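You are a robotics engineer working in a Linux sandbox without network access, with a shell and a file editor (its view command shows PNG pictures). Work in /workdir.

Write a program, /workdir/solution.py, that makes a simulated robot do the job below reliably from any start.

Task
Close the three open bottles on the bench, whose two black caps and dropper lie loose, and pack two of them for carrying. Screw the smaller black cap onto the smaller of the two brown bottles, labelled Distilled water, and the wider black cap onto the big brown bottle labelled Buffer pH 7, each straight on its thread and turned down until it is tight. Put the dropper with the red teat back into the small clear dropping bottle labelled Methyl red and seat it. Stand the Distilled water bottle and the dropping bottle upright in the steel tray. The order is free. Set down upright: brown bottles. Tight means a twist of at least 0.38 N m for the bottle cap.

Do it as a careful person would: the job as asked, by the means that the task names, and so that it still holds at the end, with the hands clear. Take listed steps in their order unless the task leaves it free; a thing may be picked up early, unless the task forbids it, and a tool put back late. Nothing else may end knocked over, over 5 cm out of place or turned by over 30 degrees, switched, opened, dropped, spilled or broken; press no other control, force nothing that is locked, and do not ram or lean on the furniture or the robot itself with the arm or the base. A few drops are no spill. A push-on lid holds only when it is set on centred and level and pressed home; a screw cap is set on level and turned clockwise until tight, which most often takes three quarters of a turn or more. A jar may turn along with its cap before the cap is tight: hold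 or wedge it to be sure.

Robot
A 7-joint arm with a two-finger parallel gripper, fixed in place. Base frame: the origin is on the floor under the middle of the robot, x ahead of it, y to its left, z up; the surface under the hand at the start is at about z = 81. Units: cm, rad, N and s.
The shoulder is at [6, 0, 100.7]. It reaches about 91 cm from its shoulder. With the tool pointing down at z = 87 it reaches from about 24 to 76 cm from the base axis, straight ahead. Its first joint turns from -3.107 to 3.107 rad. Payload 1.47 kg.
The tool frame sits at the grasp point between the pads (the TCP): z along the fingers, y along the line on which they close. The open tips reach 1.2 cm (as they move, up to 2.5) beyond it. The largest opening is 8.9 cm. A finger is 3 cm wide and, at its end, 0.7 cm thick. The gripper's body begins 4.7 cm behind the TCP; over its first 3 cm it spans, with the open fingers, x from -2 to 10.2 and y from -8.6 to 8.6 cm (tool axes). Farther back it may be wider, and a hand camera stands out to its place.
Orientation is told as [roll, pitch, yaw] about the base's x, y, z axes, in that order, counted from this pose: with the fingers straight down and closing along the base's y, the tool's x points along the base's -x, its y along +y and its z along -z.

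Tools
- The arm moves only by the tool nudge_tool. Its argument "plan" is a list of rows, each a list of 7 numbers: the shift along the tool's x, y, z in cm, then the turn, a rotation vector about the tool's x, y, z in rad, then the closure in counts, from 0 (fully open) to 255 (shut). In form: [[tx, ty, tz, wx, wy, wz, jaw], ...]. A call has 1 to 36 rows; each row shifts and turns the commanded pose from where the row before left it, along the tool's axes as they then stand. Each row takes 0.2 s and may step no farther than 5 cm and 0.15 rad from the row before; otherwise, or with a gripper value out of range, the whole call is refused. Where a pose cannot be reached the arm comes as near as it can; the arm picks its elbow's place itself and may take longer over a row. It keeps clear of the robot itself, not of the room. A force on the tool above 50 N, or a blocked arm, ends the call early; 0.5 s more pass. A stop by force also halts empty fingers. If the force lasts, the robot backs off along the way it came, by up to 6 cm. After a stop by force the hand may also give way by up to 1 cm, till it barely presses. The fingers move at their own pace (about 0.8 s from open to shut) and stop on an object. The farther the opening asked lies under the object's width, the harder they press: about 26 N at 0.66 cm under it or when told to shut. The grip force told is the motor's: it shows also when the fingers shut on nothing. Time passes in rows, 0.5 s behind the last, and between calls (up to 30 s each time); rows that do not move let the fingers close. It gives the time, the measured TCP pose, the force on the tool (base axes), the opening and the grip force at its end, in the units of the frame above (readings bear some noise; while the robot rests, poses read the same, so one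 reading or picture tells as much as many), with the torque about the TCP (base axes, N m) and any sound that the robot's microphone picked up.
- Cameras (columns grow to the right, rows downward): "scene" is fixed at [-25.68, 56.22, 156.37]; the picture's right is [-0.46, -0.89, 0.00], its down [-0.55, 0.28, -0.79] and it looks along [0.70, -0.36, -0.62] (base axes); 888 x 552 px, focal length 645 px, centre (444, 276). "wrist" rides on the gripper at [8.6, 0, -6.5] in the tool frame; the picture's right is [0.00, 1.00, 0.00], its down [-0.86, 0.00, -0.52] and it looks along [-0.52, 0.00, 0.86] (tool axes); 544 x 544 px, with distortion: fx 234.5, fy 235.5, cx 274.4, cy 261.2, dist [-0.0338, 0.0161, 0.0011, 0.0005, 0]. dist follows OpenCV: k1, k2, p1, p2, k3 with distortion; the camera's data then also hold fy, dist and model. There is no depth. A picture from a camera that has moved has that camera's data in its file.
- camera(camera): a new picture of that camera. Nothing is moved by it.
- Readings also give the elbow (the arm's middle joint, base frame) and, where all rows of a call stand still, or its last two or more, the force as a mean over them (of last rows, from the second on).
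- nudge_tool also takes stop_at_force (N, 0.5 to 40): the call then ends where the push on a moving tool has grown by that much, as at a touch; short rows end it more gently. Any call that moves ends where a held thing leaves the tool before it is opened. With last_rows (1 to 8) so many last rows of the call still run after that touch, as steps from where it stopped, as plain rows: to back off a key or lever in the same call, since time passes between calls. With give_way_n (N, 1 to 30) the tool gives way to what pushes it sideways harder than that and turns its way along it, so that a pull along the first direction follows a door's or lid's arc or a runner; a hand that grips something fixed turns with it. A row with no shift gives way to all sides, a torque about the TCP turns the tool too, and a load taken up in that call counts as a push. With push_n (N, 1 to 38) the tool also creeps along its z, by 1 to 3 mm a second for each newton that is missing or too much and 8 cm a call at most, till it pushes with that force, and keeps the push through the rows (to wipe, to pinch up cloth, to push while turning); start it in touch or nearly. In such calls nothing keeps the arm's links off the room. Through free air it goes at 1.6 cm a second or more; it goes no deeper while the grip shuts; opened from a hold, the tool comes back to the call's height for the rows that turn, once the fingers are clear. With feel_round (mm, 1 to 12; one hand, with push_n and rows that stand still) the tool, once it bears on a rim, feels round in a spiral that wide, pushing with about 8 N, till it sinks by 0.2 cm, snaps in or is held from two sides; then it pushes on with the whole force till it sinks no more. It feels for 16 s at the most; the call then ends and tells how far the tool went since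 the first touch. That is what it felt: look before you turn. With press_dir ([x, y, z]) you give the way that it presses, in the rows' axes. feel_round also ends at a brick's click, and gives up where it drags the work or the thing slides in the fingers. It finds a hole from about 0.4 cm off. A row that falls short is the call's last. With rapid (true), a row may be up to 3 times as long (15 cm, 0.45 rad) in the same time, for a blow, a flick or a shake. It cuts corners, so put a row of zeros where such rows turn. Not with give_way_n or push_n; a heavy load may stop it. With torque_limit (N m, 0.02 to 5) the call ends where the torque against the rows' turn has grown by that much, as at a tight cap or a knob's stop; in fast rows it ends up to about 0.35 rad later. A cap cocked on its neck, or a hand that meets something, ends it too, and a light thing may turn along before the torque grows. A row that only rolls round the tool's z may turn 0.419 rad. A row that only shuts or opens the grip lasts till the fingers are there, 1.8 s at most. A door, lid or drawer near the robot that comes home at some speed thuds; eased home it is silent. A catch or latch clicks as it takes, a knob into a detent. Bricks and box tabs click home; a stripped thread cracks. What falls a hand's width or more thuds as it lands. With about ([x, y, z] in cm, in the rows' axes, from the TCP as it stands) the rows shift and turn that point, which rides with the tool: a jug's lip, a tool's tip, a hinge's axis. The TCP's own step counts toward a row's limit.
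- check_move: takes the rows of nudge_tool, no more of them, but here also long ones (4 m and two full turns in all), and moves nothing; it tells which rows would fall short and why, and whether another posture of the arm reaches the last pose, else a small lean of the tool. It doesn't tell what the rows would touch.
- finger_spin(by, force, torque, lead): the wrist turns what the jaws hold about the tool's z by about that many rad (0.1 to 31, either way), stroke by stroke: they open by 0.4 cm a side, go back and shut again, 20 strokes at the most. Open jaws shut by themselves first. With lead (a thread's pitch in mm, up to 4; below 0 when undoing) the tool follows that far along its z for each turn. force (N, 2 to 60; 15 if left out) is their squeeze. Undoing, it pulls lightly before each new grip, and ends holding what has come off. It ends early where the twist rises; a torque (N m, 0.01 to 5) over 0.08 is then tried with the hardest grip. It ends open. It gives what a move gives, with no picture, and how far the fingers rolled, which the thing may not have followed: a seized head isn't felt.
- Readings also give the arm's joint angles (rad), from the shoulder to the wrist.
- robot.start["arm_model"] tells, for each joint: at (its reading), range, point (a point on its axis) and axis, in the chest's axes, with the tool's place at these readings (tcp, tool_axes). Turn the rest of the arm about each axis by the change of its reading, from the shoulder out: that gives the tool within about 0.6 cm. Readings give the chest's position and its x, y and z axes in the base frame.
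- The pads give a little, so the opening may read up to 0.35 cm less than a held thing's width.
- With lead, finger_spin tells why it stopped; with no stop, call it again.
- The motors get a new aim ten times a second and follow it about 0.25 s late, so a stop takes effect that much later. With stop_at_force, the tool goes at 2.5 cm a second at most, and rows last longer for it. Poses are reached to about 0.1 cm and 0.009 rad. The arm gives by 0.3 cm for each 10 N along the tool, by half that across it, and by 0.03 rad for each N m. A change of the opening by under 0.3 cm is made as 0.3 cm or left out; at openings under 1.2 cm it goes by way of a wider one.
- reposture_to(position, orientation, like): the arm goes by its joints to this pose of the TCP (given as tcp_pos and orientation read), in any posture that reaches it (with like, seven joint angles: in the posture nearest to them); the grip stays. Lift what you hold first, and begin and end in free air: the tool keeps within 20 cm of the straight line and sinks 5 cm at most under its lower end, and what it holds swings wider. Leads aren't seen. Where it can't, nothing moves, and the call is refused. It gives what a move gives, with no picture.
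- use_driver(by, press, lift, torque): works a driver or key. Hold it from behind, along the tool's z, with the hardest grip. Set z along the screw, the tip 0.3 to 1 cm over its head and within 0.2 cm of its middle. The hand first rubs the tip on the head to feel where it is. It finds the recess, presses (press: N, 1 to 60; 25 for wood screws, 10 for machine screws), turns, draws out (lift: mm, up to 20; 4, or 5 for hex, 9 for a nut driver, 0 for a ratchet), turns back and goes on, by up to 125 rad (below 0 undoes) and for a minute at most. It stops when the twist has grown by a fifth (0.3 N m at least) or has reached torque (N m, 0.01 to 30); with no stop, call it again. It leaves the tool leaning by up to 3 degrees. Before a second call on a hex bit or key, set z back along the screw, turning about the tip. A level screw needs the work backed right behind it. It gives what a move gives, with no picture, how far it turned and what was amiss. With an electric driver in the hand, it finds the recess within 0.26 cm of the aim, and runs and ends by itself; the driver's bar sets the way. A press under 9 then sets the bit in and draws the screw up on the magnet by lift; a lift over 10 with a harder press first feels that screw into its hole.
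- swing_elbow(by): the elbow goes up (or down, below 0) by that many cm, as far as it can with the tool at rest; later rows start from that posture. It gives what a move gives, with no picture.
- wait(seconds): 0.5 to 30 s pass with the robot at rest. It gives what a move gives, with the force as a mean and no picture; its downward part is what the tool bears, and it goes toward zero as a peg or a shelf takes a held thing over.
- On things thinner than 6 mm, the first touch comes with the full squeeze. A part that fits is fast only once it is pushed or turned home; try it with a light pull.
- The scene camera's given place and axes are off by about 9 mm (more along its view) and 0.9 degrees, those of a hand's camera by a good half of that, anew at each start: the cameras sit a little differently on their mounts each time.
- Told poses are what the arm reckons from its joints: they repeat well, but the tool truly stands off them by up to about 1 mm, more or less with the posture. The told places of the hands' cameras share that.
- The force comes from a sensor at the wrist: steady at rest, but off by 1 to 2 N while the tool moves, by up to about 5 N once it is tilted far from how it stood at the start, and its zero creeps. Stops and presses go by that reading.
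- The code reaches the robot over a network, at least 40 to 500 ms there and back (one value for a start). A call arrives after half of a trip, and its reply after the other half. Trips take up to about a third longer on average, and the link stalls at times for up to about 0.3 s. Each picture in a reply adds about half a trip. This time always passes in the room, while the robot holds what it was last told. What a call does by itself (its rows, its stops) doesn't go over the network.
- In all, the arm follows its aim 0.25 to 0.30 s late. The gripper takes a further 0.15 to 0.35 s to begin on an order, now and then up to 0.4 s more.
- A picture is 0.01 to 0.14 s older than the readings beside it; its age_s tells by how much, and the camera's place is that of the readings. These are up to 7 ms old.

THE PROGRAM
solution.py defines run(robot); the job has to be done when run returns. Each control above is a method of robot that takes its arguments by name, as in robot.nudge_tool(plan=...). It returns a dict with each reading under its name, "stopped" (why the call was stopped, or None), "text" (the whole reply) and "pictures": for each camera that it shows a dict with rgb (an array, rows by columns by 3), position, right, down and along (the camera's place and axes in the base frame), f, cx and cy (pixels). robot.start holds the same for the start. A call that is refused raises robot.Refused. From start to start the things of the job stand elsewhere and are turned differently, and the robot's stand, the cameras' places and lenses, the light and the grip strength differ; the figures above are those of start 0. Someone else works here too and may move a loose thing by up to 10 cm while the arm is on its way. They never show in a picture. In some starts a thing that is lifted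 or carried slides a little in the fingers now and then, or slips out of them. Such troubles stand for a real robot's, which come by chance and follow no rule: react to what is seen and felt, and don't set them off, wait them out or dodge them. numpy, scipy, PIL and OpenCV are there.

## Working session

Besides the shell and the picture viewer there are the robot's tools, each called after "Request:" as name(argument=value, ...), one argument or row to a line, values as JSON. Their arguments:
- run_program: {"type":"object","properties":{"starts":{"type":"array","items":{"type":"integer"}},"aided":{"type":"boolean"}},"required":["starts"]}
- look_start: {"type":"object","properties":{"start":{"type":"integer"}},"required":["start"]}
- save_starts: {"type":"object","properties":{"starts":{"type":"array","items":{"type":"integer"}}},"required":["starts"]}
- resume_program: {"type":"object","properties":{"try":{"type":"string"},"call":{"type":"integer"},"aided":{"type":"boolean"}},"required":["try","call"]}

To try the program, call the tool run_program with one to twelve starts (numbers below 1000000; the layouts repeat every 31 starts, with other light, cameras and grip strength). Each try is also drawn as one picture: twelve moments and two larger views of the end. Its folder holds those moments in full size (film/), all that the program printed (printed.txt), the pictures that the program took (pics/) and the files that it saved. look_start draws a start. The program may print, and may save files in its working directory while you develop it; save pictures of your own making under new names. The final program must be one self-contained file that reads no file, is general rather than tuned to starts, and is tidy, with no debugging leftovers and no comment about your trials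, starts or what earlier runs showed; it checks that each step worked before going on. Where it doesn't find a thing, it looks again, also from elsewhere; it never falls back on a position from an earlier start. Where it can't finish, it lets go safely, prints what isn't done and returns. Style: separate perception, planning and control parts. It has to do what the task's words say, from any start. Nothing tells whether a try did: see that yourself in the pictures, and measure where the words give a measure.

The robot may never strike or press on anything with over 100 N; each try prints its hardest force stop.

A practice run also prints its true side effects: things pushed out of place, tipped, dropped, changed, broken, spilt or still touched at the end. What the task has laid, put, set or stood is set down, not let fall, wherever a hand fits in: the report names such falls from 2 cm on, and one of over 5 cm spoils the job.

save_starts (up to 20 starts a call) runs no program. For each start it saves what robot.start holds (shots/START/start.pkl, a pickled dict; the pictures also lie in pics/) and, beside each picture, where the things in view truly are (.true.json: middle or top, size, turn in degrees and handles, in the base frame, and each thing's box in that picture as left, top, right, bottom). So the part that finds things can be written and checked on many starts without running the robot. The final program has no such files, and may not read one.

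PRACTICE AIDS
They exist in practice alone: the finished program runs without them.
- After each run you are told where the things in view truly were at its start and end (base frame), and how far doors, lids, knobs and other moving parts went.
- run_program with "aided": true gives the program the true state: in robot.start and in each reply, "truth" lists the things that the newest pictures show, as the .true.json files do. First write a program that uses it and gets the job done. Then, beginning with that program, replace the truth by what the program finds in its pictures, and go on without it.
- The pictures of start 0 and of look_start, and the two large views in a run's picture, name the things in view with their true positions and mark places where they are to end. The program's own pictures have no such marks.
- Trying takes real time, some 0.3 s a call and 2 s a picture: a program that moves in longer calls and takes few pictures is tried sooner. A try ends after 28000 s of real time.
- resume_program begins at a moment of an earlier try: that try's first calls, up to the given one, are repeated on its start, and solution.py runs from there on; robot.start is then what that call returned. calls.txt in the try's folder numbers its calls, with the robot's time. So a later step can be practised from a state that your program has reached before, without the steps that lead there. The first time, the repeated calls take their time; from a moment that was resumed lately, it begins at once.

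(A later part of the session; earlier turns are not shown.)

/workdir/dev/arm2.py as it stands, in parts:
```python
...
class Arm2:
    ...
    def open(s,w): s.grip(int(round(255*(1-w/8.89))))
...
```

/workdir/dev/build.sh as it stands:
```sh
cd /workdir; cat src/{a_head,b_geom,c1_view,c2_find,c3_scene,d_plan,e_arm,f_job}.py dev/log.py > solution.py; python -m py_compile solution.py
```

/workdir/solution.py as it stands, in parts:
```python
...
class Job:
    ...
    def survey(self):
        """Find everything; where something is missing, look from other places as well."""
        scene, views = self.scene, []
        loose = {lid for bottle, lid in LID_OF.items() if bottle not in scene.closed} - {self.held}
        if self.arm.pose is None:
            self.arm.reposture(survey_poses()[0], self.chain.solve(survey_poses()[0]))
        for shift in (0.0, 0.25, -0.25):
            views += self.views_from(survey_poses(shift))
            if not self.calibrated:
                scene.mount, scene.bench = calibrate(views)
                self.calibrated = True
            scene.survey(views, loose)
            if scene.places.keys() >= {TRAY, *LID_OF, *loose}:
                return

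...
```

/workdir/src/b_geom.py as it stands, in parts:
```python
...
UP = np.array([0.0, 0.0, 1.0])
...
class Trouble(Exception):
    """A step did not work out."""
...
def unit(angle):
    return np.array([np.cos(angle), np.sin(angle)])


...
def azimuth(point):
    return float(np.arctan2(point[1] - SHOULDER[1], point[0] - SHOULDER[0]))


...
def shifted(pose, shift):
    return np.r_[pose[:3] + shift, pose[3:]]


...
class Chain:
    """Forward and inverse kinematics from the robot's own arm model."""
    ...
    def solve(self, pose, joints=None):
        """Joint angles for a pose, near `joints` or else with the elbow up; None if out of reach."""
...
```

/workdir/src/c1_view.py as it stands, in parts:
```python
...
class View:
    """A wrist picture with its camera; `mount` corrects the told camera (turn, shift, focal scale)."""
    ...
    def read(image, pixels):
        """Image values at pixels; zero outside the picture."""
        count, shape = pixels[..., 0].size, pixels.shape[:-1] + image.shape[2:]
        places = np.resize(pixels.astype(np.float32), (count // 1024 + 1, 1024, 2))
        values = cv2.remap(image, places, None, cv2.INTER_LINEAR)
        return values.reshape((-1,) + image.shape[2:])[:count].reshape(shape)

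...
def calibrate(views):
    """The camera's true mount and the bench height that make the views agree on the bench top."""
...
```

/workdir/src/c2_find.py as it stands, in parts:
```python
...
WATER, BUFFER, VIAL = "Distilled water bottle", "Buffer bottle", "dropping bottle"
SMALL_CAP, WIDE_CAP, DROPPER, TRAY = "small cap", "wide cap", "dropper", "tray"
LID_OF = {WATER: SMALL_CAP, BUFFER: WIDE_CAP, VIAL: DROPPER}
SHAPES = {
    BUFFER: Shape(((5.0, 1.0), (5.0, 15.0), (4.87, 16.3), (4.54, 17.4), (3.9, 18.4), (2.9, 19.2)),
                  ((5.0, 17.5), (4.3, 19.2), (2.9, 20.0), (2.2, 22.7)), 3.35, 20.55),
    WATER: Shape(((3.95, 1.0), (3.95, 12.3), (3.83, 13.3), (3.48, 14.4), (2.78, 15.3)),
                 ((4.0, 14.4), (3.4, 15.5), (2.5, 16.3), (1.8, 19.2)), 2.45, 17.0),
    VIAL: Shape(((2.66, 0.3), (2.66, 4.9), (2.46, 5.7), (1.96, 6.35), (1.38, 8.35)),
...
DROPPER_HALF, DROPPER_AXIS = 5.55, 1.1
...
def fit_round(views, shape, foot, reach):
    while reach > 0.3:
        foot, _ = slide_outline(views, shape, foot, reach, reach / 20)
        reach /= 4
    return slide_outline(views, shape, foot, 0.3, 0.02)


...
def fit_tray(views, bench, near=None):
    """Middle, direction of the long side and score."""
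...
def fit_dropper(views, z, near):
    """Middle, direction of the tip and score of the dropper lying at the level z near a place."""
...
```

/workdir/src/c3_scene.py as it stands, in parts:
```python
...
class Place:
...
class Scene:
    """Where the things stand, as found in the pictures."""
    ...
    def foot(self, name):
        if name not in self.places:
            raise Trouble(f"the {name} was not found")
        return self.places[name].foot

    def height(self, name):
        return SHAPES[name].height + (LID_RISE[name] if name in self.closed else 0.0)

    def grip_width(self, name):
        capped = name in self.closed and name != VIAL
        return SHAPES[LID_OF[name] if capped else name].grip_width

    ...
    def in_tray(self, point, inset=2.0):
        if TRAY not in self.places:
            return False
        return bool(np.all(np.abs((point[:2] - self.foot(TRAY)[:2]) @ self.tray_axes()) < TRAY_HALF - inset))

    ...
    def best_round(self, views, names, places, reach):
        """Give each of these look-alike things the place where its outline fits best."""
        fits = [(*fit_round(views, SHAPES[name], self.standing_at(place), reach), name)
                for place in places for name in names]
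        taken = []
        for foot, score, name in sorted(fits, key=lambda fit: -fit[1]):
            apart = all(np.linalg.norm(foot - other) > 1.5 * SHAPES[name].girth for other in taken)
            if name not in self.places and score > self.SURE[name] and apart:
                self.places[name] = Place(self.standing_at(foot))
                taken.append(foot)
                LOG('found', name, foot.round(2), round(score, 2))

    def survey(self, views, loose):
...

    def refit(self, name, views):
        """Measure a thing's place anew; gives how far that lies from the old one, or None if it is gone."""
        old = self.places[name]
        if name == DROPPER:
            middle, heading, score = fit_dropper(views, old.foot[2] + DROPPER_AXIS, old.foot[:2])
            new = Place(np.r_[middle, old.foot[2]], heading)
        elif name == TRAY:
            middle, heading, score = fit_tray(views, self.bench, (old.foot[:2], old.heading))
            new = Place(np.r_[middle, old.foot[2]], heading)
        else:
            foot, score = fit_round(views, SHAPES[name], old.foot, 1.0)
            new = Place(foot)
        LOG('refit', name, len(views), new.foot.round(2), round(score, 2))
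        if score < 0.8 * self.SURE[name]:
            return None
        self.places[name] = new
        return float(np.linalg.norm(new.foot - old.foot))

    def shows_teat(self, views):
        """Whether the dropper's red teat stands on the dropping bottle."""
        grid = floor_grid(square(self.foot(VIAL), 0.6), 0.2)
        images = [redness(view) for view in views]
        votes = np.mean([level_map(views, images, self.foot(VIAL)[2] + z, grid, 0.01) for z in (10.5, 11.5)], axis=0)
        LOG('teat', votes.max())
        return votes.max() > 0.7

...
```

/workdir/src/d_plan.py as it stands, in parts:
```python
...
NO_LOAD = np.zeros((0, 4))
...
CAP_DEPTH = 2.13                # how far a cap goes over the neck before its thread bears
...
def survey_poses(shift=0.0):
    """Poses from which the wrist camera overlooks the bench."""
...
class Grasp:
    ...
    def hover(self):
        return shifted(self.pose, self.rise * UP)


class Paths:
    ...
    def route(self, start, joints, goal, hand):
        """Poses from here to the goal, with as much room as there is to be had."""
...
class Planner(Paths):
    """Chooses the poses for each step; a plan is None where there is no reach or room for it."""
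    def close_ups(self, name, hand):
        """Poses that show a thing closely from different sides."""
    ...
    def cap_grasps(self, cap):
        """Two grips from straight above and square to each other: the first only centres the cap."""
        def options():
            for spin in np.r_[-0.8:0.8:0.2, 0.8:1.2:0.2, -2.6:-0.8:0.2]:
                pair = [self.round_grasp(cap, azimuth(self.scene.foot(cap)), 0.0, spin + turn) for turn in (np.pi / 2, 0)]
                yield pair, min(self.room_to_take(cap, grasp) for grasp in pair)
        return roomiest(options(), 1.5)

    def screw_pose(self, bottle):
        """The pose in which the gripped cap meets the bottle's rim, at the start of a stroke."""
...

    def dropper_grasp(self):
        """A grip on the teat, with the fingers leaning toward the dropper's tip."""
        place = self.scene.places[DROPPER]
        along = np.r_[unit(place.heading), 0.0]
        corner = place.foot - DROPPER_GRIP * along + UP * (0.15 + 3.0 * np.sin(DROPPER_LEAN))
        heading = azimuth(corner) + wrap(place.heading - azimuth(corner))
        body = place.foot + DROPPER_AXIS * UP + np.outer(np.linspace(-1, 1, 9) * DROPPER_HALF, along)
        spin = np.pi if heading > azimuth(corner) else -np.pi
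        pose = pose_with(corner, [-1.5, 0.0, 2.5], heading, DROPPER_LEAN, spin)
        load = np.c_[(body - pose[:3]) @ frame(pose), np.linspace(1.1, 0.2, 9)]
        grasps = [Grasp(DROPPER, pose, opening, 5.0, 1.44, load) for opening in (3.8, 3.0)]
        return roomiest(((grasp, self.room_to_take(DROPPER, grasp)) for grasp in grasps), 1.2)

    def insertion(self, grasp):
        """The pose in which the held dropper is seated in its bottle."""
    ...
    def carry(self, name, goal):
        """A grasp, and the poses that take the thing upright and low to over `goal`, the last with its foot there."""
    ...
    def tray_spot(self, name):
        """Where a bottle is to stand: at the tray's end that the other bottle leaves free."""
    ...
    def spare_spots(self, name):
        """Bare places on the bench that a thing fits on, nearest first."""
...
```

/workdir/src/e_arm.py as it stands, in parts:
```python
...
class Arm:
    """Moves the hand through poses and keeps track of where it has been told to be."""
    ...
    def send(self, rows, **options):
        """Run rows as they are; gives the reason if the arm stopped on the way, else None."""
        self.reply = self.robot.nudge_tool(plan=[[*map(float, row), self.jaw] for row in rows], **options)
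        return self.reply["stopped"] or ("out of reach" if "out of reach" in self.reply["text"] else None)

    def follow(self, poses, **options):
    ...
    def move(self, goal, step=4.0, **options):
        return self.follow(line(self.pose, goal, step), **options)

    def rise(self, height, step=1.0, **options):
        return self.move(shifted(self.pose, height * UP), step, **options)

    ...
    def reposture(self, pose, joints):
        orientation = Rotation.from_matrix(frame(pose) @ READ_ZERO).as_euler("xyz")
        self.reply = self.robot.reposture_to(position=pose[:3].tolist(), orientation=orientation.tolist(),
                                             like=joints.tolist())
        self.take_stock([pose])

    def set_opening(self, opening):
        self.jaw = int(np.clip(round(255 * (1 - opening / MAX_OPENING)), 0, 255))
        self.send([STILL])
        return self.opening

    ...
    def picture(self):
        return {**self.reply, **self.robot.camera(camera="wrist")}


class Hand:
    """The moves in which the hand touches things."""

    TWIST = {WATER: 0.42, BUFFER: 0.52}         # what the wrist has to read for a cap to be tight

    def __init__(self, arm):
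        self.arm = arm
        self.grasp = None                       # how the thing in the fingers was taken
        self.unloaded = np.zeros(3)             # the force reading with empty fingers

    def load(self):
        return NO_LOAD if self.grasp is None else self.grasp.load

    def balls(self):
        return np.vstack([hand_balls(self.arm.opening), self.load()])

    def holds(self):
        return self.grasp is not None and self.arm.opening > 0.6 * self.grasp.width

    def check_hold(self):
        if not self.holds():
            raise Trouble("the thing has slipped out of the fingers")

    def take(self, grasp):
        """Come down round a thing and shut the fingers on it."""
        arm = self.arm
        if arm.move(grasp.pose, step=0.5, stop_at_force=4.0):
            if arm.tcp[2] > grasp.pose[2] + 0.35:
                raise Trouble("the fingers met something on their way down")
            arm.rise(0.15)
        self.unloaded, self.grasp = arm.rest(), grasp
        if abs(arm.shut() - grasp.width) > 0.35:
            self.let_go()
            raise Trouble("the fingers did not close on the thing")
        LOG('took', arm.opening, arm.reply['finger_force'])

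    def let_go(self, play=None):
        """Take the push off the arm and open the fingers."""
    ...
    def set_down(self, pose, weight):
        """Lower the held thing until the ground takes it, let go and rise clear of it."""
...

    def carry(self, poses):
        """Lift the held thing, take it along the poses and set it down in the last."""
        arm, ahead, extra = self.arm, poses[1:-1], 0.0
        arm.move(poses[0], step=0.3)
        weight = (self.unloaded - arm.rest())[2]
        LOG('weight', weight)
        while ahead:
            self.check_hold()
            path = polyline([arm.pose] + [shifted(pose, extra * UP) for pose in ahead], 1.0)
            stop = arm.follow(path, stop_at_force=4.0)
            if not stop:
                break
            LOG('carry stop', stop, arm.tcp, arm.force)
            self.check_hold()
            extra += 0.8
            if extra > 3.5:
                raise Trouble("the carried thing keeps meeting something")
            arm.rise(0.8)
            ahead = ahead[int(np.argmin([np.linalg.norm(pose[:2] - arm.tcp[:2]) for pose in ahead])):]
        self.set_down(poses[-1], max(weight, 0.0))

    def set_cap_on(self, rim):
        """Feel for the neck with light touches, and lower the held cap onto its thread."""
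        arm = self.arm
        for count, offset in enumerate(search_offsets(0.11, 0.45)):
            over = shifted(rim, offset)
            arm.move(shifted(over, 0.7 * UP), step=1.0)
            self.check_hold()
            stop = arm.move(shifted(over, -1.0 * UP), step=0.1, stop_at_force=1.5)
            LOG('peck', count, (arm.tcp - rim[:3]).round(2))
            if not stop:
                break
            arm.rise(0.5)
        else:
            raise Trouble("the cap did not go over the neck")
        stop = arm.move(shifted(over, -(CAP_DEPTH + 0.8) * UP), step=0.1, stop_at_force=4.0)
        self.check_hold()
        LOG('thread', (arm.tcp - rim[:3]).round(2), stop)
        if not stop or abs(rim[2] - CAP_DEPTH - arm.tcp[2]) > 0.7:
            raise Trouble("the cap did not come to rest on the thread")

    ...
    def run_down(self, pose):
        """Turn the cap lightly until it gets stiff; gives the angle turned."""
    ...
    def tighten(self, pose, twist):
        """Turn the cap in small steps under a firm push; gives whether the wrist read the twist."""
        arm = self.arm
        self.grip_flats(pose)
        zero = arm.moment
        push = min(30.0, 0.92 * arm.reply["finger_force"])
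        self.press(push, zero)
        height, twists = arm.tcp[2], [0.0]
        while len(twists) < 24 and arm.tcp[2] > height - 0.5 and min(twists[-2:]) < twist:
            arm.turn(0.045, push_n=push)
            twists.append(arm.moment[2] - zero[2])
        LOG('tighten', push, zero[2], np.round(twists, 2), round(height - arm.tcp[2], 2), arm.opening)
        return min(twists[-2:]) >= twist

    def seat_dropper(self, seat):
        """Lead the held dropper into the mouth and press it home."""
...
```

View /workdir/runs/024_start0/film.png

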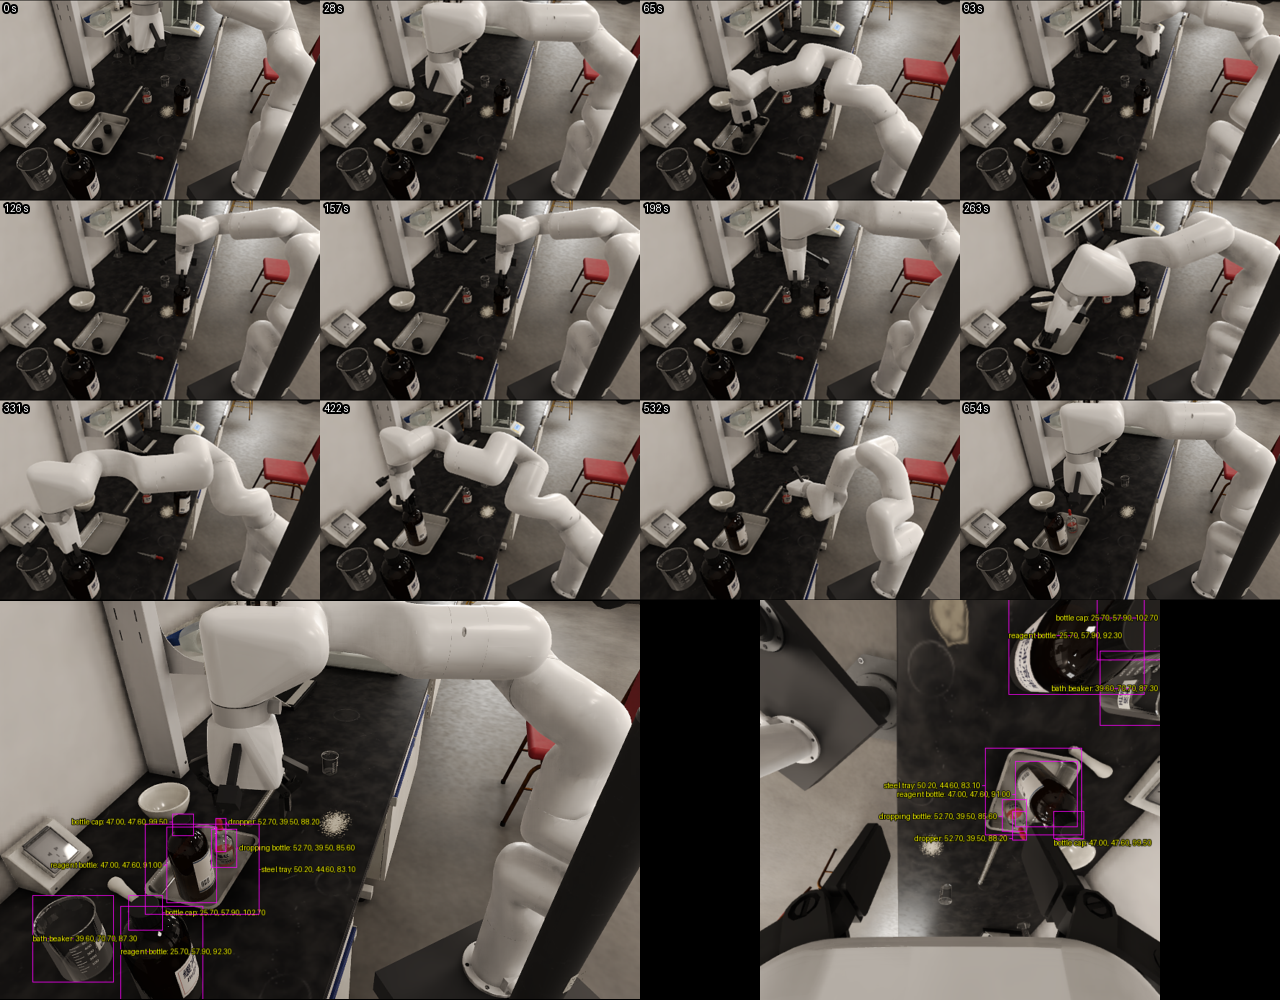

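```bash
cd /workdir; python - <<'E'
s=open('src/c3_scene.py').read()
old=s[s.index("    def refit(self"):s.index("    def shows_teat")]
new='''    def measure(self, name, views):
        """A thing's place near where it was last seen; None if it is gone."""
        old = self.places[name]
        if name == DROPPER:
            middle, heading, score = fit_dropper(views, old.foot[2] + DROPPER_AXIS, old.foot[:2])
        elif name == TRAY:
            middle, heading, score = fit_tray(views, self.bench, (old.foot[:2], old.heading))
        else:
            (middle, score), heading = fit_round(views, SHAPES[name], old.foot, 1.0), 0.0
        LOG('measure', name, len(views), middle[:2], middle[:2] - old.foot[:2], score)
        return Place(np.r_[middle[:2], old.foot[2]], heading) if score > 0.8 * self.SURE[name] else None

    def still_there(self, name, view):
        new = self.measure(name, [view])
        return new is not None and np.linalg.norm(new.foot - self.foot(name)) < 0.7

'''
s=s.replace(old,new)
s=s.replace("                LOG('found', name, foot.round(2), round(score, 2))\n","                LOG('found', name, foot.round(2), score)\n")
open('src/c3_scene.py','w').write(s)
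s=open('src/e_arm.py').read()
s=s.replace("TWIST = {WATER: 0.42, BUFFER: 0.52} ","TWIST = {WATER: 0.41, BUFFER: 0.50} ")
s=s.replace("min(twists[-2:]) < twist:","np.sum(np.array(twists) >= twist) < 3:").replace("return min(twists[-2:]) >= twist","return np.sum(np.array(twists) >= twist) >= 2")
old=s[s.index("    def carry(self, poses)"):s.index("    def set_cap_on")]
s=s.replace("""        return self.reply["stopped"] or (""","""        if 'heard' in self.reply['text'] or (self.reply['stopped'] and 'as much' not in self.reply['stopped'] and 'torque grew' not in self.reply['stopped']): print('TEXT', self.reply['t'], self.reply['stopped'], [l for l in self.reply['text'].split('\\n') if 'heard' in l], self.reply['width'], self.tcp)  # LOG
        return self.reply["stopped"] or (""")
open('src/e_arm.py','w').write(s)
E
cat > src/f_job.py <<'E'


# ======================================================================================
# Job
# ======================================================================================

def planned(plan, what):
    if plan is None:
        raise Trouble(f"there is no room to {what}")
    return plan


class Job:
    """Looks at the bench, does the next step that is open, and looks again."""

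    def __init__(self, robot):
        self.robot, self.scene = robot, Scene()
        self.chain, self.arm = Chain(robot.start), Arm(robot)
        self.planner, self.hand = Planner(self.chain, self.scene), Hand(self.arm)
        self.calibrated = False
        self.fast = set()               # bottles whose lid is known to be tight or seated
        self.clear_height = 0.0         # from here up, the hand is clear of what it works on

    def go(self, goal):
        stop = self.arm.follow(self.planner.route(self.arm.pose, self.arm.joints, goal, self.hand.balls()))
        self.clear_height = 0.0
        if self.hand.grasp is not None:
            self.hand.check_hold()
        if stop:
            raise Trouble(f"the arm was stopped on its way: {stop}")

    def view(self):
        return View(self.arm.picture(), self.scene.mount, self.hand.load())

    def views_from(self, poses):
        views = []
        for pose in poses:
            self.go(pose)
            views.append(self.view())
        return views

    def survey(self):
        """Find everything; where something is missing, look from other places as well."""
        scene, views = self.scene, []
        loose = {lid for bottle, lid in LID_OF.items() if bottle not in scene.closed}
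        loose -= {self.hand.grasp.name} if self.hand.grasp else set()
        if self.arm.pose is None:
            self.arm.reposture(survey_poses()[0], self.chain.solve(survey_poses()[0]))
        for shift in (0.0, 0.25, -0.25):
            views += self.views_from(survey_poses(shift))
            if not self.calibrated:
                scene.mount, scene.bench = calibrate(views)
                self.calibrated = True
                LOG('calib', scene.mount * 100, scene.bench)
            scene.survey(views, loose)
            if scene.places.keys() >= {TRAY, *LID_OF, *loose}:
                return
            LOG('MISSING', {TRAY, *LID_OF, *loose} - scene.places.keys())

    def locate(self, name):
        """Measure a thing's place from close by, and search for it if it has been moved."""
        for _ in range(3):
            old = self.scene.foot(name)
            new = self.scene.measure(name, self.views_from(self.planner.close_ups(name, self.hand.balls())))
            if new is not None and np.linalg.norm(new.foot - old) < 1.0:
                self.scene.places[name] = new
                return
            LOG('MOVED', name)
            self.survey()
        raise Trouble(f"the {name} could not be located")

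    def approach(self, name, hover):
        """Go to just over a thing and see that it is still there."""
        self.go(hover)
        self.clear_height = hover[2]
        if not self.scene.still_there(name, self.view()):
            LOG('NOT THERE', name)

    def take(self, grasp):
        self.arm.set_opening(grasp.opening)
        self.approach(grasp.name, grasp.hover)
        self.hand.take(grasp)

    def lift_lid(self, grasp):
        self.take(grasp)
        del self.scene.places[grasp.name]
        self.arm.move(grasp.hover, step=1.0)
        self.hand.check_hold()

    def move_thing(self, name, goal):
        """Carry an upright thing to a place; if that fails, bring it back."""
        grasp, poses = planned(self.planner.carry(name, goal), f"carry the {name}")
        self.take(grasp)
        try:
            self.hand.carry(poses)
        except Trouble:
            self.clear_height = self.arm.tcp[2] + grasp.rise
            if self.hand.holds():
                here = int(np.argmin([np.linalg.norm(pose[:2] - self.arm.tcp[:2]) for pose in poses]))
                self.hand.carry([shifted(pose, 2.0 * UP) for pose in poses[here::-1]] + [grasp.pose])
            raise
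        self.scene.places[name] = Place(goal)

    def make_room(self, name, plan):
        """If there is no plan for a thing where it stands, move it to the nearest spot that has one."""
        if plan() is not None:
            return
        self.locate(name)
        home = self.scene.places[name]
        for spot in self.planner.spare_spots(name):
            self.scene.places[name] = Place(spot + np.r_[2.0 * unit(azimuth(spot)), 0.0])
            works = plan() is not None
            self.scene.places[name] = home
            if works and self.planner.carry(name, spot) is not None:
                LOG('RELOCATE', name, home.foot, spot)
                return self.move_thing(name, spot)
        raise Trouble(f"there is no better spot for the {name}")

    def screw_cap(self, bottle):
        arm, hand, planner, cap = self.arm, self.hand, self.planner, LID_OF[bottle]
        self.make_room(bottle, lambda: planner.screw_pose(bottle))
        if bottle not in self.scene.closed:
            self.locate(cap)
            centring, grasp = planned(planner.cap_grasps(cap), f"take the {cap}")
            self.take(centring)
            hand.let_go()
            arm.rise(centring.rise)
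            self.lift_lid(grasp)
        self.locate(bottle)
        rim = planned(planner.screw_pose(bottle), f"screw on the {cap}")
        if bottle in self.scene.closed:
            self.take(planner.screw_grasp(bottle, rim))
        else:
            self.approach(bottle, shifted(rim, 2.0 * UP))
            hand.set_cap_on(rim)
            self.scene.closed.add(bottle)
        pose = np.r_[arm.tcp[:2], rim[2] - CAP_DEPTH, rim[3:]]
        hand.run_down(pose)
        if not any(hand.tighten(pose, hand.TWIST[bottle]) for _ in range(3)):
            raise Trouble(f"the {cap} did not get tight")
        self.fast.add(bottle)

    def insert_dropper(self, bottle):
        hand, planner = self.hand, self.planner
        self.locate(DROPPER)
        grasp = planned(planner.dropper_grasp(), "take the dropper")
        self.make_room(bottle, lambda: planner.insertion(grasp))
        self.lift_lid(grasp)
        self.locate(bottle)
        seat = planned(planner.insertion(grasp), "put in the dropper")
        self.approach(bottle, shifted(seat, 10.0 * UP))
        hand.seat_dropper(seat)
        self.scene.closed.add(bottle)
        self.fast.add(bottle)

    def pack(self, bottle):
        self.locate(bottle)
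        self.move_thing(bottle, self.planner.tray_spot(bottle))

    def withdraw(self):
        """Put back a lid that is not on its bottle, let go, and rise clear."""
        arm, hand, grasp = self.arm, self.hand, self.hand.grasp
        loose = grasp and any(LID_OF[bottle] == grasp.name for bottle in LID_OF.keys() - self.scene.closed)
        if loose and hand.holds():
            arm.rise(max(self.clear_height - arm.pose[2], 0.0))
            self.go(grasp.hover)
            hand.set_down(grasp.pose, 0.0)
        elif grasp:
            hand.let_go()
        arm.rise(max(self.clear_height - arm.pose[2], 0.0))

    def open_steps(self):
        scene = self.scene
        packed = {name for name in (WATER, VIAL) if name in scene.places and scene.in_tray(scene.foot(name), 4.0)}
        steps = ((self.screw_cap, WATER, self.fast), (self.screw_cap, BUFFER, self.fast), (self.pack, WATER, packed),
                 (self.insert_dropper, VIAL, self.fast), (self.pack, VIAL, packed))
        return [(step, name) for step, name, done in steps if name not in done]

    def run(self):
        troubles = 0
        while troubles < 5:
            try:
                self.survey()
                steps = self.open_steps()
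                if not steps:
                    break
                step, name = steps[0]
                LOG('==', step.__name__, name, self.arm.reply['t'])
                step(name)
            except Trouble as trouble:
                print('TROUBLE', trouble, self.arm.reply['t'])
                troubles += 1
            self.withdraw()
        print('done', [(s.__name__, n) for s, n in self.open_steps()], troubles)


def run(robot):
    Job(robot).run()
E
python - <<'E'
s=open('/workdir/src/d_plan.py').read()
s=s.replace('''    def dropper_grasp(self):''','''    def screw_grasp(self, bottle, rim):
        """A grip on a cap that already sits on its bottle."""
        width = self.scene.grip_width(bottle)
        return Grasp(LID_OF[bottle], shifted(rim, -CAP_DEPTH * UP), width + 2.0, 4.0, width, NO_LOAD)

    def dropper_grasp(self):''')
open('/workdir/src/d_plan.py','w').write(s)
s=open('/workdir/src/f_job.py').read()
s=s.replace("""    def take(self, grasp):
        self.arm.set_opening(grasp.opening)
        self.approach(grasp.name, grasp.hover)""","""    def take(self, grasp):
        self.arm.set_opening(grasp.opening)
        self.approach(grasp.name, grasp.hover)""")
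s=s.replace("loose = grasp and any(LID_OF[bottle] == grasp.name for bottle in LID_OF.keys() - self.scene.closed)","loose = grasp and grasp.name in self.scene.loose_lids()")
s=s.replace("""        loose = {lid for bottle, lid in LID_OF.items() if bottle not in scene.closed}
        loose -= {self.hand.grasp.name} if self.hand.grasp else set()
""","""        loose = scene.loose_lids() - ({self.hand.grasp.name} if self.hand.grasp else set())
""")
open('/workdir/src/f_job.py','w').write(s)
s=open('/workdir/src/d_plan.py').read()
s=s.replace("return Grasp(LID_OF[bottle], shifted(rim","return Grasp(bottle, shifted(rim")
open('/workdir/src/d_plan.py','w').write(s)
s=open('/workdir/src/c3_scene.py').read()
s=s.replace('''    def height(self, name):''','''    def loose_lids(self):
        return {lid for bottle, lid in LID_OF.items() if bottle not in self.closed}

    def height(self, name):''')
open('/workdir/src/c3_scene.py','w').write(s)
E
cat > dev/log.py <<'E'


np.set_printoptions(precision=2, suppress=True, linewidth=200)
_log = open('log.txt', 'w')
_print = print
def LOG(*a): _print(*[round(float(x), 2) if isinstance(x, float) else x[:60] if isinstance(x, str) else x for x in a], file=_log, flush=True)
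def print(*a):
    _print(*a, file=_log, flush=True)
    if a[0] != 'TEXT': _print(*a)
E
bash dev/build.sh
```

```text
(no output)
```

Request:
run_program(
  starts=[101,102,103,104,105,106],
)

```text
start 101: the program ran to its end; ended at 742 s after 370 calls; force stops 0; side effects: none; picture: runs/025_start101/film.png
truly, at the start (base frame, cm): reagent bottle middle [42.0, 17.6, 90.6], turned 135.0 degrees; reagent bottle middle [11.6, 51.0, 92.3], turned -69.0 degrees; dropping bottle middle [32.0, 27.4, 85.2], turned -157.0 degrees; steel tray top [46.6, 55.2, 81.3], turned -45.0 degrees; dropper middle [27.3, 41.4, 82.1], turned -45.0 degrees
truly, at the end (base frame, cm): reagent bottle middle [43.7, 58.3, 91.0], turned 147.0 degrees; reagent bottle middle [11.6, 51.0, 92.3], turned -69.0 degrees; dropping bottle middle [49.1, 50.2, 85.6], turned 131.0 degrees; dropper middle [49.1, 50.2, 88.2], turned -134.0 degrees; bottle cap middle [43.7, 58.3, 99.5], turned 100.0 degrees; comparison tube middle [66.5, 32.9, 82.1], turned -135.0 degrees; weighing beaker middle [70.7, 11.3, 84.0], turned -75.0 degrees; bottle cap middle [11.6, 51.0, 102.7], turned -99.0 degrees
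truly, parts that move: end socket cover turns from 0 (shut) to 140 (open) degrees: -0 at the start, -0 to -0 on the way, -0 at the end; stirrer plate stir dial turns from 0 (shut) to 180 (open) degrees: 0 at the start, 0 to 0 on the way, 0 at the end; stirrer plate heat dial turns from 270 (shut) to 0 (open) degrees: 270 at the start, 270 to 270 on the way, 270 at the end; end cupboard right drawer slides from 0 (shut) to 360 (open) mm: 0 at the start, 0 to 0 on the way, 0 at the end
TROUBLE the thing has slipped out of the fingers 466.1
TROUBLE no clear way for the arm 682.2
TROUBLE no clear way for the arm 701.2
TROUBLE no clear way for the arm 720.5
TROUBLE no clear way for the arm 739.6
done [] 5

start 102: the program crashed; ended at 296 s after 131 calls; force stops 0; side effects: stock solution/cap is still touched; picture: runs/025_start102/film.png
truly, at the start (base frame, cm): reagent bottle middle [63.2, 10.6, 90.6], turned 149.0 degrees; reagent bottle middle [14.8, 42.4, 92.3], turned 129.0 degrees; dropping bottle middle [37.5, 27.9, 85.2], turned 101.0 degrees; steel tray top [46.7, 41.0, 81.3], turned -45.0 degrees; dropper middle [27.3, 27.3, 82.1], turned -45.0 degrees; bottle cap middle [43.1, 44.5, 82.7], turned -45.0 degrees; steel tray middle [46.7, 41.0, 83.1], turned -45.0 degrees; bottle cap middle [49.5, 38.2, 82.7], turned -45.0 degrees
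truly, at the end (base frame, cm): reagent bottle middle [63.2, 10.5, 90.6], turned 147.0 degrees; reagent bottle middle [14.8, 42.4, 92.3], turned 129.0 degrees; dropping bottle middle [37.5, 27.9, 85.2], turned 101.0 degrees; steel tray top [46.7, 41.0, 81.3], turned -45.0 degrees; bottle cap middle [13.9, 37.1, 109.5], turned 18.0 degrees; dropper middle [27.3, 27.3, 82.1], turned -45.0 degrees; stirrer plate stir dial middle [7.7, 69.2, 86.0], turned to 0.0 degrees (shut 0.0, open 180.0); sponge middle [-7.1, 60.8, 82.6]; steel tray middle [46.7, 41.0, 83.1], turned -45.0 degrees
truly, parts that move: stirrer plate stir dial turns from 0 (shut) to 180 (open) degrees: 0 at the start, 0 to 0 on the way, 0 at the end; end cupboard right drawer slides from 0 (shut) to 360 (open) mm: 0 at the start, 0 to 0 on the way, 0 at the end; end socket cover turns from 0 (shut) to 140 (open) degrees: -0 at the start, -0 to -0 on the way, -0 at the end; stirrer plate heat dial turns from 270 (shut) to 0 (open) degrees: 270 at the start, 270 to 270 on the way, 270 at the end
TROUBLE no clear way for the arm 292.5
Traceback (most recent call last):
  File "solution.py", line 1426, in run
    Job(robot).run()
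    ~~~~~~~~~~~~~~^^
  File "solution.py", line 1421, in run
    self.withdraw()
    ~~~~~~~~~~~~~^^
  File "solution.py", line 1394, in withdraw
    self.go(grasp.hover)
    ~~~~~~~^^^^^^^^^^^^^
  File "solution.py", line 1254, in go
    stop = self.arm.follow(self.planner.route(self.arm.pose, self.arm.joints, goal, self.hand.balls()))
                           ~~~~~~~~~~~~~~~~~~^^^^^^^^^^^^^^^^^^^^^^^^^^^^^^^^^^^^^^^^^^^^^^^^^^^^^^^^^
  File "solution.py", line 820, in route
    raise Trouble("no clear way for the arm")
<run_path>.Trouble: no clear way for the arm

start 103: the program ran to its end; ended at 609 s after 283 calls; force stops 0; side effects: none; picture: runs/025_start103/film.png
truly, at the start (base frame, cm): reagent bottle middle [41.8, 9.6, 90.6], turned 59.0 degrees; reagent bottle middle [22.9, 53.6, 92.3], turned -78.0 degrees; dropping bottle middle [60.2, 13.0, 85.2], turned -44.0 degrees; steel tray top [43.1, 44.6, 81.3], turned -45.0 degrees
truly, at the end (base frame, cm): reagent bottle middle [40.1, 47.7, 91.0], turned 59.0 degrees; reagent bottle middle [22.9, 53.5, 92.3], turned -77.0 degrees; dropping bottle middle [60.2, 13.1, 85.2], turned -44.0 degrees; steel tray top [43.1, 44.6, 81.3], turned -45.0 degrees; dropper middle [60.2, 13.1, 87.8], turned 127.0 degrees; comparison tube middle [62.9, 22.3, 82.1], turned -135.0 degrees; weighing beaker middle [67.2, 0.7, 84.0], turned -75.0 degrees; bottle cap middle [40.1, 47.7, 99.5], turned 103.0 degrees; porcelain mortar middle [68.6, 47.4, 84.1], turned -45.0 degrees; steel tray middle [43.1, 44.6, 83.1], turned -45.0 degrees
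truly, parts that move: stirrer plate stir dial turns from 0 (shut) to 180 (open) degrees: 0 at the start, 0 to 0 on the way, 0 at the end; end socket cover turns from 0 (shut) to 140 (open) degrees: -0 at the start, -0 to -0 on the way, -0 at the end; stirrer plate heat dial turns from 270 (shut) to 0 (open) degrees: 270 at the start, 270 to 270 on the way, 270 at the end; end cupboard right drawer slides from 0 (shut) to 360 (open) mm: 0 at the start, 0 to 0 on the way, 0 at the end
TROUBLE no clear way for the arm 596.5
TROUBLE no clear way for the arm 599.0
TROUBLE no clear way for the arm 601.5
TROUBLE no clear way for the arm 603.8
TROUBLE no clear way for the arm 606.2
done [('pack', 'dropping bottle')] 5

start 104: the program ran to its end; ended at 793 s after 334 calls; force stops 0; side effects: none; picture: runs/025_start104/film.png
truly, at the start (base frame, cm): reagent bottle middle [37.1, 17.2, 90.6], turned -112.0 degrees; reagent bottle middle [23.4, 63.6, 92.3], turned -51.0 degrees; dropping bottle middle [32.6, 28.8, 85.2], turned -103.0 degrees; steel tray top [43.1, 51.6, 81.3], turned -45.0 degrees; dropper middle [23.7, 37.9, 82.1], turned -45.0 degrees; bottle cap middle [39.6, 55.2, 82.7], turned -45.0 degrees
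truly, at the end (base frame, cm): reagent bottle middle [40.0, 54.6, 91.0], turned -100.0 degrees; reagent bottle middle [22.0, 60.1, 92.3], turned -49.0 degrees; dropping bottle middle [45.7, 46.5, 85.6], turned -176.0 degrees; steel tray top [43.1, 51.6, 81.3], turned -45.0 degrees; bottle cap middle [40.0, 54.6, 99.5], turned 124.0 degrees; bottle cap middle [22.0, 60.1, 102.7], turned -98.0 degrees; dropper middle [45.7, 46.5, 88.2], turned 40.0 degrees; steel tray middle [43.1, 51.6, 83.1], turned -45.0 degrees
truly, parts that move: stirrer plate stir dial turns from 0 (shut) to 180 (open) degrees: 0 at the start, 0 to 0 on the way, 0 at the end; stirrer plate heat dial turns from 270 (shut) to 0 (open) degrees: 270 at the start, 270 to 270 on the way, 270 at the end; end socket cover turns from 0 (shut) to 140 (open) degrees: -0 at the start, -0 to -0 on the way, -0 at the end; end cupboard right drawer slides from 0 (shut) to 360 (open) mm: 0 at the start, 0 to 0 on the way, 0 at the end
done [] 0

start 105: the program ran to its end; ended at 766 s after 361 calls; force stops 0; side effects: none; picture: runs/025_start105/film.png
truly, at the start (base frame, cm): reagent bottle middle [31.4, 28.2, 90.6], turned 15.0 degrees; reagent bottle middle [8.5, 45.9, 92.3], turned 74.0 degrees; dropping bottle middle [53.1, 25.3, 85.2], turned 50.0 degrees; steel tray top [43.1, 51.6, 81.3], turned -45.0 degrees; dropper middle [23.7, 37.9, 82.1], turned -45.0 degrees
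truly, at the end (base frame, cm): reagent bottle middle [40.0, 54.6, 91.0], turned 11.0 degrees; reagent bottle middle [8.5, 46.2, 92.3], turned 64.0 degrees; dropping bottle middle [52.0, 25.6, 85.2], turned 50.0 degrees; steel tray top [43.1, 51.6, 81.3], turned -45.0 degrees; dropper middle [59.7, 22.3, 81.9], turned 80.0 degrees; comparison tube middle [62.9, 29.4, 82.1], turned -135.0 degrees; steel tray middle [43.1, 51.6, 83.1], turned -45.0 degrees; bottle cap middle [8.5, 46.2, 102.7], turned -103.0 degrees
truly, parts that move: end cupboard right drawer slides from 0 (shut) to 360 (open) mm: 0 at the start, 0 to 0 on the way, 0 at the end; end socket cover turns from 0 (shut) to 140 (open) degrees: -0 at the start, -0 to -0 on the way, -0 at the end; stirrer plate stir dial turns from 0 (shut) to 180 (open) degrees: 0 at the start, 0 to 0 on the way, 0 at the end
TROUBLE the thing has slipped out of the fingers 483.4
TROUBLE the carried thing keeps meeting something 701.1
TROUBLE no clear way for the arm 721.2
TROUBLE no clear way for the arm 742.1
TROUBLE no clear way for the arm 763.3
done [('pack', 'dropping bottle')] 5

start 106: the program ran to its end; ended at 567 s after 285 calls; force stops 0; side effects: none; picture: runs/025_start106/film.png
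truly, at the start (base frame, cm): reagent bottle middle [26.7, 20.7, 90.6], turned -161.0 degrees; reagent bottle middle [10.8, 57.5, 92.3], turned 31.0 degrees; dropping bottle middle [62.4, 34.4, 85.2], turned -75.0 degrees; steel tray top [39.6, 48.1, 81.3], turned -45.0 degrees; dropper middle [20.2, 34.4, 82.1], turned -45.0 degrees
truly, at the end (base frame, cm): reagent bottle middle [36.5, 51.2, 91.0], turned -174.0 degrees; reagent bottle middle [10.7, 57.5, 92.3], turned 32.0 degrees; dropping bottle middle [62.4, 34.4, 85.2], turned -75.0 degrees; dropper middle [62.4, 34.4, 87.8], turned 110.0 degrees; comparison tube middle [59.4, 25.8, 82.1], turned -135.0 degrees; porcelain mortar middle [65.0, 50.9, 84.1], turned -45.0 degrees; bottle cap middle [36.5, 51.2, 99.5], turned 113.0 degrees; steel tray middle [39.6, 48.1, 83.1], turned -45.0 degrees; safety goggles middle [93.1, 31.0, 117.5], turned -45.0 degrees; porcelain pestle middle [40.3, 64.4, 82.3], turned -45.0 degrees
truly, parts that move: end socket cover turns from 0 (shut) to 140 (open) degrees: -0 at the start, -0 to -0 on the way, -0 at the end; stirrer plate stir dial turns from 0 (shut) to 180 (open) degrees: 0 at the start, 0 to 0 on the way, 0 at the end; stirrer plate heat dial turns from 270 (shut) to 0 (open) degrees: 270 at the start, 270 to 270 on the way, 270 at the end; end cupboard right drawer slides from 0 (shut) to 360 (open) mm: 0 at the start, 0 to 0 on the way, 0 at the end
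TROUBLE no clear way for the arm 560.3
TROUBLE no clear way for the arm 561.7
TROUBLE no clear way for the arm 563.1
TROUBLE no clear way for the arm 564.5
TROUBLE no clear way for the arm 565.9
done [('pack', 'dropping bottle')] 5
```

```bash
cd /workdir; wc -l src/* solution.py; for s in 101 105; do echo "=== $s"; grep -v "^found" runs/025_start$s/log.txt | cut -c1-260 | awk '/== pack Dist/,0'; done
```

```text
    14 src/a_head.py
   141 src/b_geom.py
   139 src/c1_view.py
   215 src/c2_find.py
   166 src/c3_scene.py
   285 src/d_plan.py
   269 src/e_arm.py
   197 src/f_job.py
  1435 solution.py
  2861 total
=== 101
== pack Distilled water bottle 343.8
measure Distilled water bottle 3 [42.3  17.55] [-0.05 -0.1 ] 0.3
measure Distilled water bottle 1 [42.35 17.55] [0.05 0.  ] 0.25
took 3.44 25.0
weight 8.0
set down stopped in row 28: the force on the tool changed by as much  [ 0.01 -0.05  0.04] [ 0.1  0.  -3.8]
== insert_dropper dropping bottle 434.6
measure dropper 3 [27.25 41.45] [-0.1 -0.1] 0.9
measure dropper 1 [27.5  41.75] [0.25 0.3 ] 0.88
took 1.44 25.1
TEXT 466.1 stopped in row 6: the held thing left the tool; the commanded pose is now the measured one [] 0.0 [ 23.9   38.2  107.31]
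TROUBLE the thing has slipped out of the fingers 466.1
== insert_dropper dropping bottle 500.6
measure dropper 3 [24.65 38.75] [0. 0.] 0.9
measure dropper 1 [24.4  38.45] [-0.25 -0.3 ] 0.8
took 1.4 24.6
measure dropping bottle 3 [31.96 27.48] [-0.04 -0.07] 0.31
measure dropping bottle 1 [30.66 26.18] [-1.3 -1.3] 0.0
NOT THERE dropping bottle
into mouth None [0.06 0.06 2.24]
TEXT 578.8 stopped in row 30: the force on the tool changed by as much as was asked; the commanded pose now lies on the row's line, as far along as the tool got ['heard: snap'] 1.4 [30.33 26.86 92.39]
seated stopped in row 30: the force on the tool changed by as much  [ 0.09  0.14 -0.02] [-0.5 -0.2  0.7] True
== pack dropping bottle 611.3
measure dropping bottle 3 [31.93 27.55] [ 0.  -0.1] 0.28
measure dropping bottle 1 [31.83 27.55] [-0.1  0. ] 0.22
took 2.48 25.3
weight 1.2
set down stopped in row 25: the force on the tool changed by as much  [-0.01  0.04  0.06] [ 0.4 -0.5  0.3]
TROUBLE no clear way for the arm 682.2
TROUBLE no clear way for the arm 701.2
TROUBLE no clear way for the arm 720.5
TROUBLE no clear way for the arm 739.6
done [] 5
=== 105
== pack Distilled water bottle 364.5
measure Distilled water bottle 3 [31.65 28.55] [ 0.   -0.05] 0.28
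measure Distilled water bottle 1 [31.75 28.6 ] [0.1  0.05] 0.26
took 3.36 25.3
weight 7.6
set down stopped in row 26: the force on the tool changed by as much  [ 0.03 -0.07  0.09] [ 0.5 -0.1 -4.2]
== insert_dropper dropping bottle 451.7
measure dropper 3 [23.7  37.95] [-0.05 -0.05] 0.82
measure dropper 1 [23.9 38.2] [0.2  0.25] 0.88
took 1.44 26.0
TEXT 483.4 stopped in row 5: the held thing left the tool; the commanded pose is now the measured one [] 0.0 [20.46 34.68 89.04]
TROUBLE the thing has slipped out of the fingers 483.4
== insert_dropper dropping bottle 522.0
measure dropper 3 [23.65 37.3 ] [-0.1 -0.1] 0.78
measure dropper 1 [23.9  37.65] [0.25 0.35] 0.76
took 1.4 26.2
measure dropping bottle 3 [53.13 25.33] [-0.05  0.  ] 0.39
measure dropping bottle 1 [51.83 24.03] [-1.3 -1.3] 0.0
NOT THERE dropping bottle
into mouth None [ 0.02 -0.05  2.16]
seated stopped in row 30: the force on the tool changed by as much  [ 0.36 -0.16  0.09] [ 0.5 -0.1  1.4] False
== pack dropping bottle 633.4
measure dropping bottle 3 [52.  25.7] [0. 0.] 0.34
measure dropping bottle 1 [52.05 25.65] [ 0.05 -0.05] 0.26
took 2.52 25.6
weight 1.4
carry stop out of reach [47.32 42.44 95.96] [ 0.5 -0.1 -1. ]
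carry stop out of reach [47.49 42.35 96.59] [ 0.2  0.  -0.9]
carry stop out of reach [47.53 42.31 96.97] [ 0.3 -0.6 -1. ]
carry stop out of reach [47.59 42.19 97.45] [ 0.2 -0.2 -0.9]
carry stop out of reach [47.63 42.09 97.94] [ 0.4  0.  -0.9]
weight 1.3
set down stopped in row 27: the force on the tool changed by as much  [-0.03  0.01 -0.07] [0.4 0.3 0.3]
TROUBLE the carried thing keeps meeting something 701.1
TROUBLE no clear way for the arm 721.2
TROUBLE no clear way for the arm 742.1
TROUBLE no clear way for the arm 763.3
done [('pack', 'dropping bottle')] 5
```

```bash
cd /workdir; grep -h "tighten\|calib\|NOT THERE\|MOVED\|MISSING\|stroke" runs/025_start*/log.txt | cut -c1-200; grep -c peck runs/025_start*/log.txt; grep -h "^measure.* 1 \[" runs/025_start*/log.txt | cut -c1-120 | sort | awk '{print}' | head -60
```

```text
calib [   0.42   -0.23    1.03   -0.29  -16.16 -107.88   -0.07] 81.03
stroke 4.4 stopped in row 34: the torque grew by the amount asked; the  [ 42.03  17.56 100.4 ] 3.32
tighten 23.28 0.0 [0.   0.21 0.22 0.26 0.26 0.27 0.28 0.27 0.26 0.28 0.28 0.28 0.38 0.38 0.23 0.34 0.35 0.41 0.44 0.43] 0.34 3.32
stroke 4.31 stopped in row 33: the torque grew by the amount asked; the  [ 11.68  50.99 104.06] 4.24
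tighten 23.18 -0.01 [0.   0.32 0.4  0.47 0.52 0.59 0.48 0.67] 0.05 4.16
NOT THERE dropping bottle
calib [ 0.99  0.88 -0.15 -3.32  1.05 31.08  0.07] 81.01
stroke 4.41 stopped in row 34: the torque grew by the amount asked; the  [ 63.13  10.55 100.44] 3.35
tighten 25.39 -0.02 [0.   0.24 0.26 0.29 0.33 0.31 0.32 0.46 0.47 0.45] 0.06 3.32
calib [ -0.12  -0.04  -0.24 -26.75 -24.65  47.36   0.13] 81.02
stroke 4.71 None [ 41.83   9.57 100.68] 3.45
stroke 5.06 stopped in row 5: the torque grew by the amount asked; the c [ 41.88   9.71 100.87] 3.45
tighten 25.21 0.01 [0.   0.22 0.28 0.27 0.27 0.29 0.36 0.3  0.42 0.4  0.43 0.4  0.42] 0.44 3.4
stroke 4.3 stopped in row 33: the torque grew by the amount asked; the  [ 22.92  53.55 104.15] 4.28
tighten 24.29 0.03 [0.   0.23 0.32 0.4  0.45 0.53 0.58 0.62] 0.08 4.16
NOT THERE dropping bottle
calib [  0.21   0.8   -0.59 -11.96  19.12 -97.5    0.04] 81.0
stroke 4.48 stopped in row 34: the torque grew by the amount asked; the  [ 37.12  17.24 100.59] 3.4
tighten 25.48 0.01 [0.   0.19 0.21 0.25 0.23 0.3  0.28 0.3  0.38 0.36 0.47 0.47 0.44] 0.03 3.31
stroke 4.32 stopped in row 33: the torque grew by the amount asked; the  [ 22.12  60.09 104.05] 4.28
tighten 25.67 0.01 [0.   0.36 0.41 0.48 0.51 0.61 0.66] 0.02 4.12
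calib [ -0.52  -0.38  -0.58 -41.89  33.1  137.63   0.26] 81.02
stroke 4.5 stopped in row 34: the torque grew by the amount asked; the  [ 31.48  28.35 100.44] 3.36
tighten 23.92 0.0 [0.   0.2  0.23 0.29 0.28 0.27 0.3  0.34 0.39 0.42 0.39 0.41 0.41] 0.08 3.4
stroke 4.49 stopped in row 34: the torque grew by the amount asked; the  [  8.47  46.22 104.02] 4.28
tighten 23.64 0.03 [0.   0.29 0.35 0.43 0.48 0.5  0.61 0.6 ] 0.03 4.16
NOT THERE dropping bottle
calib [  0.32  -0.18  -0.62 -17.62  44.83  30.9   -0.39] 81.08
stroke 4.69 stopped in row 34: the torque grew by the amount asked; the  [ 26.89  20.79 100.63] 3.38
tighten 26.22 0.01 [0.   0.17 0.24 0.27 0.27 0.28 0.29 0.32 0.37 0.43 0.4  0.41 0.38 0.37 0.42] 0.17 3.35
stroke 4.31 stopped in row 33: the torque grew by the amount asked; the  [ 10.63  57.52 104.18] 4.28
tighten 25.3 0.01 [0.   0.31 0.38 0.45 0.53 0.55 0.64] 0.02 4.1
NOT THERE dropping bottle
runs/025_start101/log.txt:2
runs/025_start102/log.txt:2
runs/025_start103/log.txt:8
runs/025_start104/log.txt:7
runs/025_start105/log.txt:2
runs/025_start106/log.txt:11
measure Buffer bottle 1 [ 8.46 45.93] [-0.04 -0.02] 0.29
measure Buffer bottle 1 [10.85 57.6 ] [0.05 0.1 ] 0.26
measure Buffer bottle 1 [11.58 51.04] [-0.05  0.05] 0.33
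measure Buffer bottle 1 [21.95 60.15] [-0.05  0.1 ] 0.33
measure Buffer bottle 1 [22.86 53.68] [-0.04 -0.02] 0.37
measure Buffer bottle 1 [23.4 63.6] [0.05 0.1 ] 0.28
measure Distilled water bottle 1 [26.82 20.76] [0.14 0.07] 0.26
measure Distilled water bottle 1 [26.95 20.75] [0.05 0.  ] 0.33
measure Distilled water bottle 1 [31.13 28.17] [-0.27 -0.08] 0.3
measure Distilled water bottle 1 [31.75 28.6 ] [0.1  0.05] 0.26
measure Distilled water bottle 1 [37.15 17.25] [0.1  0.05] 0.28
measure Distilled water bottle 1 [37.3  17.26] [0.1 0. ] 0.26
measure Distilled water bottle 1 [41.7   9.69] [-0.05 -0.01] 0.26
measure Distilled water bottle 1 [41.89 17.66] [-0.11  0.11] 0.32
measure Distilled water bottle 1 [42.12  9.78] [0.1 0. ] 0.28
measure Distilled water bottle 1 [42.35 17.55] [0.05 0.  ] 0.25
measure Distilled water bottle 1 [63.25 10.6 ] [0.  0.1] 0.31
measure dropper 1 [20.5 34.7] [0.3 0.3] 0.88
measure dropper 1 [23.9  37.65] [0.25 0.35] 0.76
measure dropper 1 [23.9 38.2] [0.2  0.25] 0.88
measure dropper 1 [23.9 38.2] [0.2  0.35] 0.87
measure dropper 1 [24.05 31.25] [0.35 0.35] 0.88
measure dropper 1 [24.4  38.45] [-0.25 -0.3 ] 0.8
measure dropper 1 [27.5  41.75] [0.25 0.3 ] 0.88
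measure dropping bottle 1 [30.66 26.18] [-1.3 -1.3] 0.0
measure dropping bottle 1 [31.83 27.55] [-0.1  0. ] 0.22
measure dropping bottle 1 [32.45 28.8 ] [-0.1  -0.05] 0.26
measure dropping bottle 1 [32.56 28.71] [ 0.  -0.1] 0.15
measure dropping bottle 1 [51.83 24.03] [-1.3 -1.3] 0.0
measure dropping bottle 1 [52.05 25.65] [ 0.05 -0.05] 0.26
measure dropping bottle 1 [58.95 11.83] [-1.3 -1.3] 0.0
measure dropping bottle 1 [61.05 33.13] [-1.3 -1.3] 0.0
measure small cap 1 [42.32 45.27] [-0.05 -0.1 ] 0.32
measure small cap 1 [42.42 45.42] [0.05 0.05] 0.3
measure small cap 1 [45.87 48.74] [-0.05 -0.05] 0.28
measure small cap 1 [45.89 41.83] [-0.05 -0.02] 0.3
measure small cap 1 [45.91 41.93] [-0.03  0.08] 0.28
measure small cap 1 [45.94 48.82] [-0.05 -0.05] 0.27
measure small cap 1 [45.97 48.69] [ 0.05 -0.1 ] 0.27
measure small cap 1 [45.97 48.89] [-0.02  0.02] 0.26
measure small cap 1 [49.42 52.32] [-0.05 -0.1 ] 0.27
measure small cap 1 [49.47 52.42] [0. 0.] 0.27
measure small cap 1 [49.53 38.05] [-0.05 -0.05] 0.29
measure small cap 1 [49.63 38.  ] [ 0.05 -0.1 ] 0.25
measure wide cap 1 [35.96 51.62] [-0.05  0.  ] 0.31
measure wide cap 1 [36.06 51.72] [0.05 0.1 ] 0.3
measure wide cap 1 [39.5 55.1] [-0.05 -0.05] 0.28
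measure wide cap 1 [39.52 48.26] [0.   0.05] 0.32
measure wide cap 1 [39.55 48.16] [ 0.03 -0.05] 0.27
measure wide cap 1 [39.55 55.2 ] [0.   0.05] 0.26
measure wide cap 1 [39.58 55.2 ] [-0.02 -0.05] 0.26
measure wide cap 1 [39.65 55.15] [ 0.05 -0.1 ] 0.25
measure wide cap 1 [43.05 58.7 ] [-0.05 -0.05] 0.26
measure wide cap 1 [43.08 58.8 ] [-0.02  0.05] 0.25
measure wide cap 1 [43.13 44.53] [-0.07  0.03] 0.28
measure wide cap 1 [43.15 44.4 ] [-0.05 -0.1 ] 0.26
```

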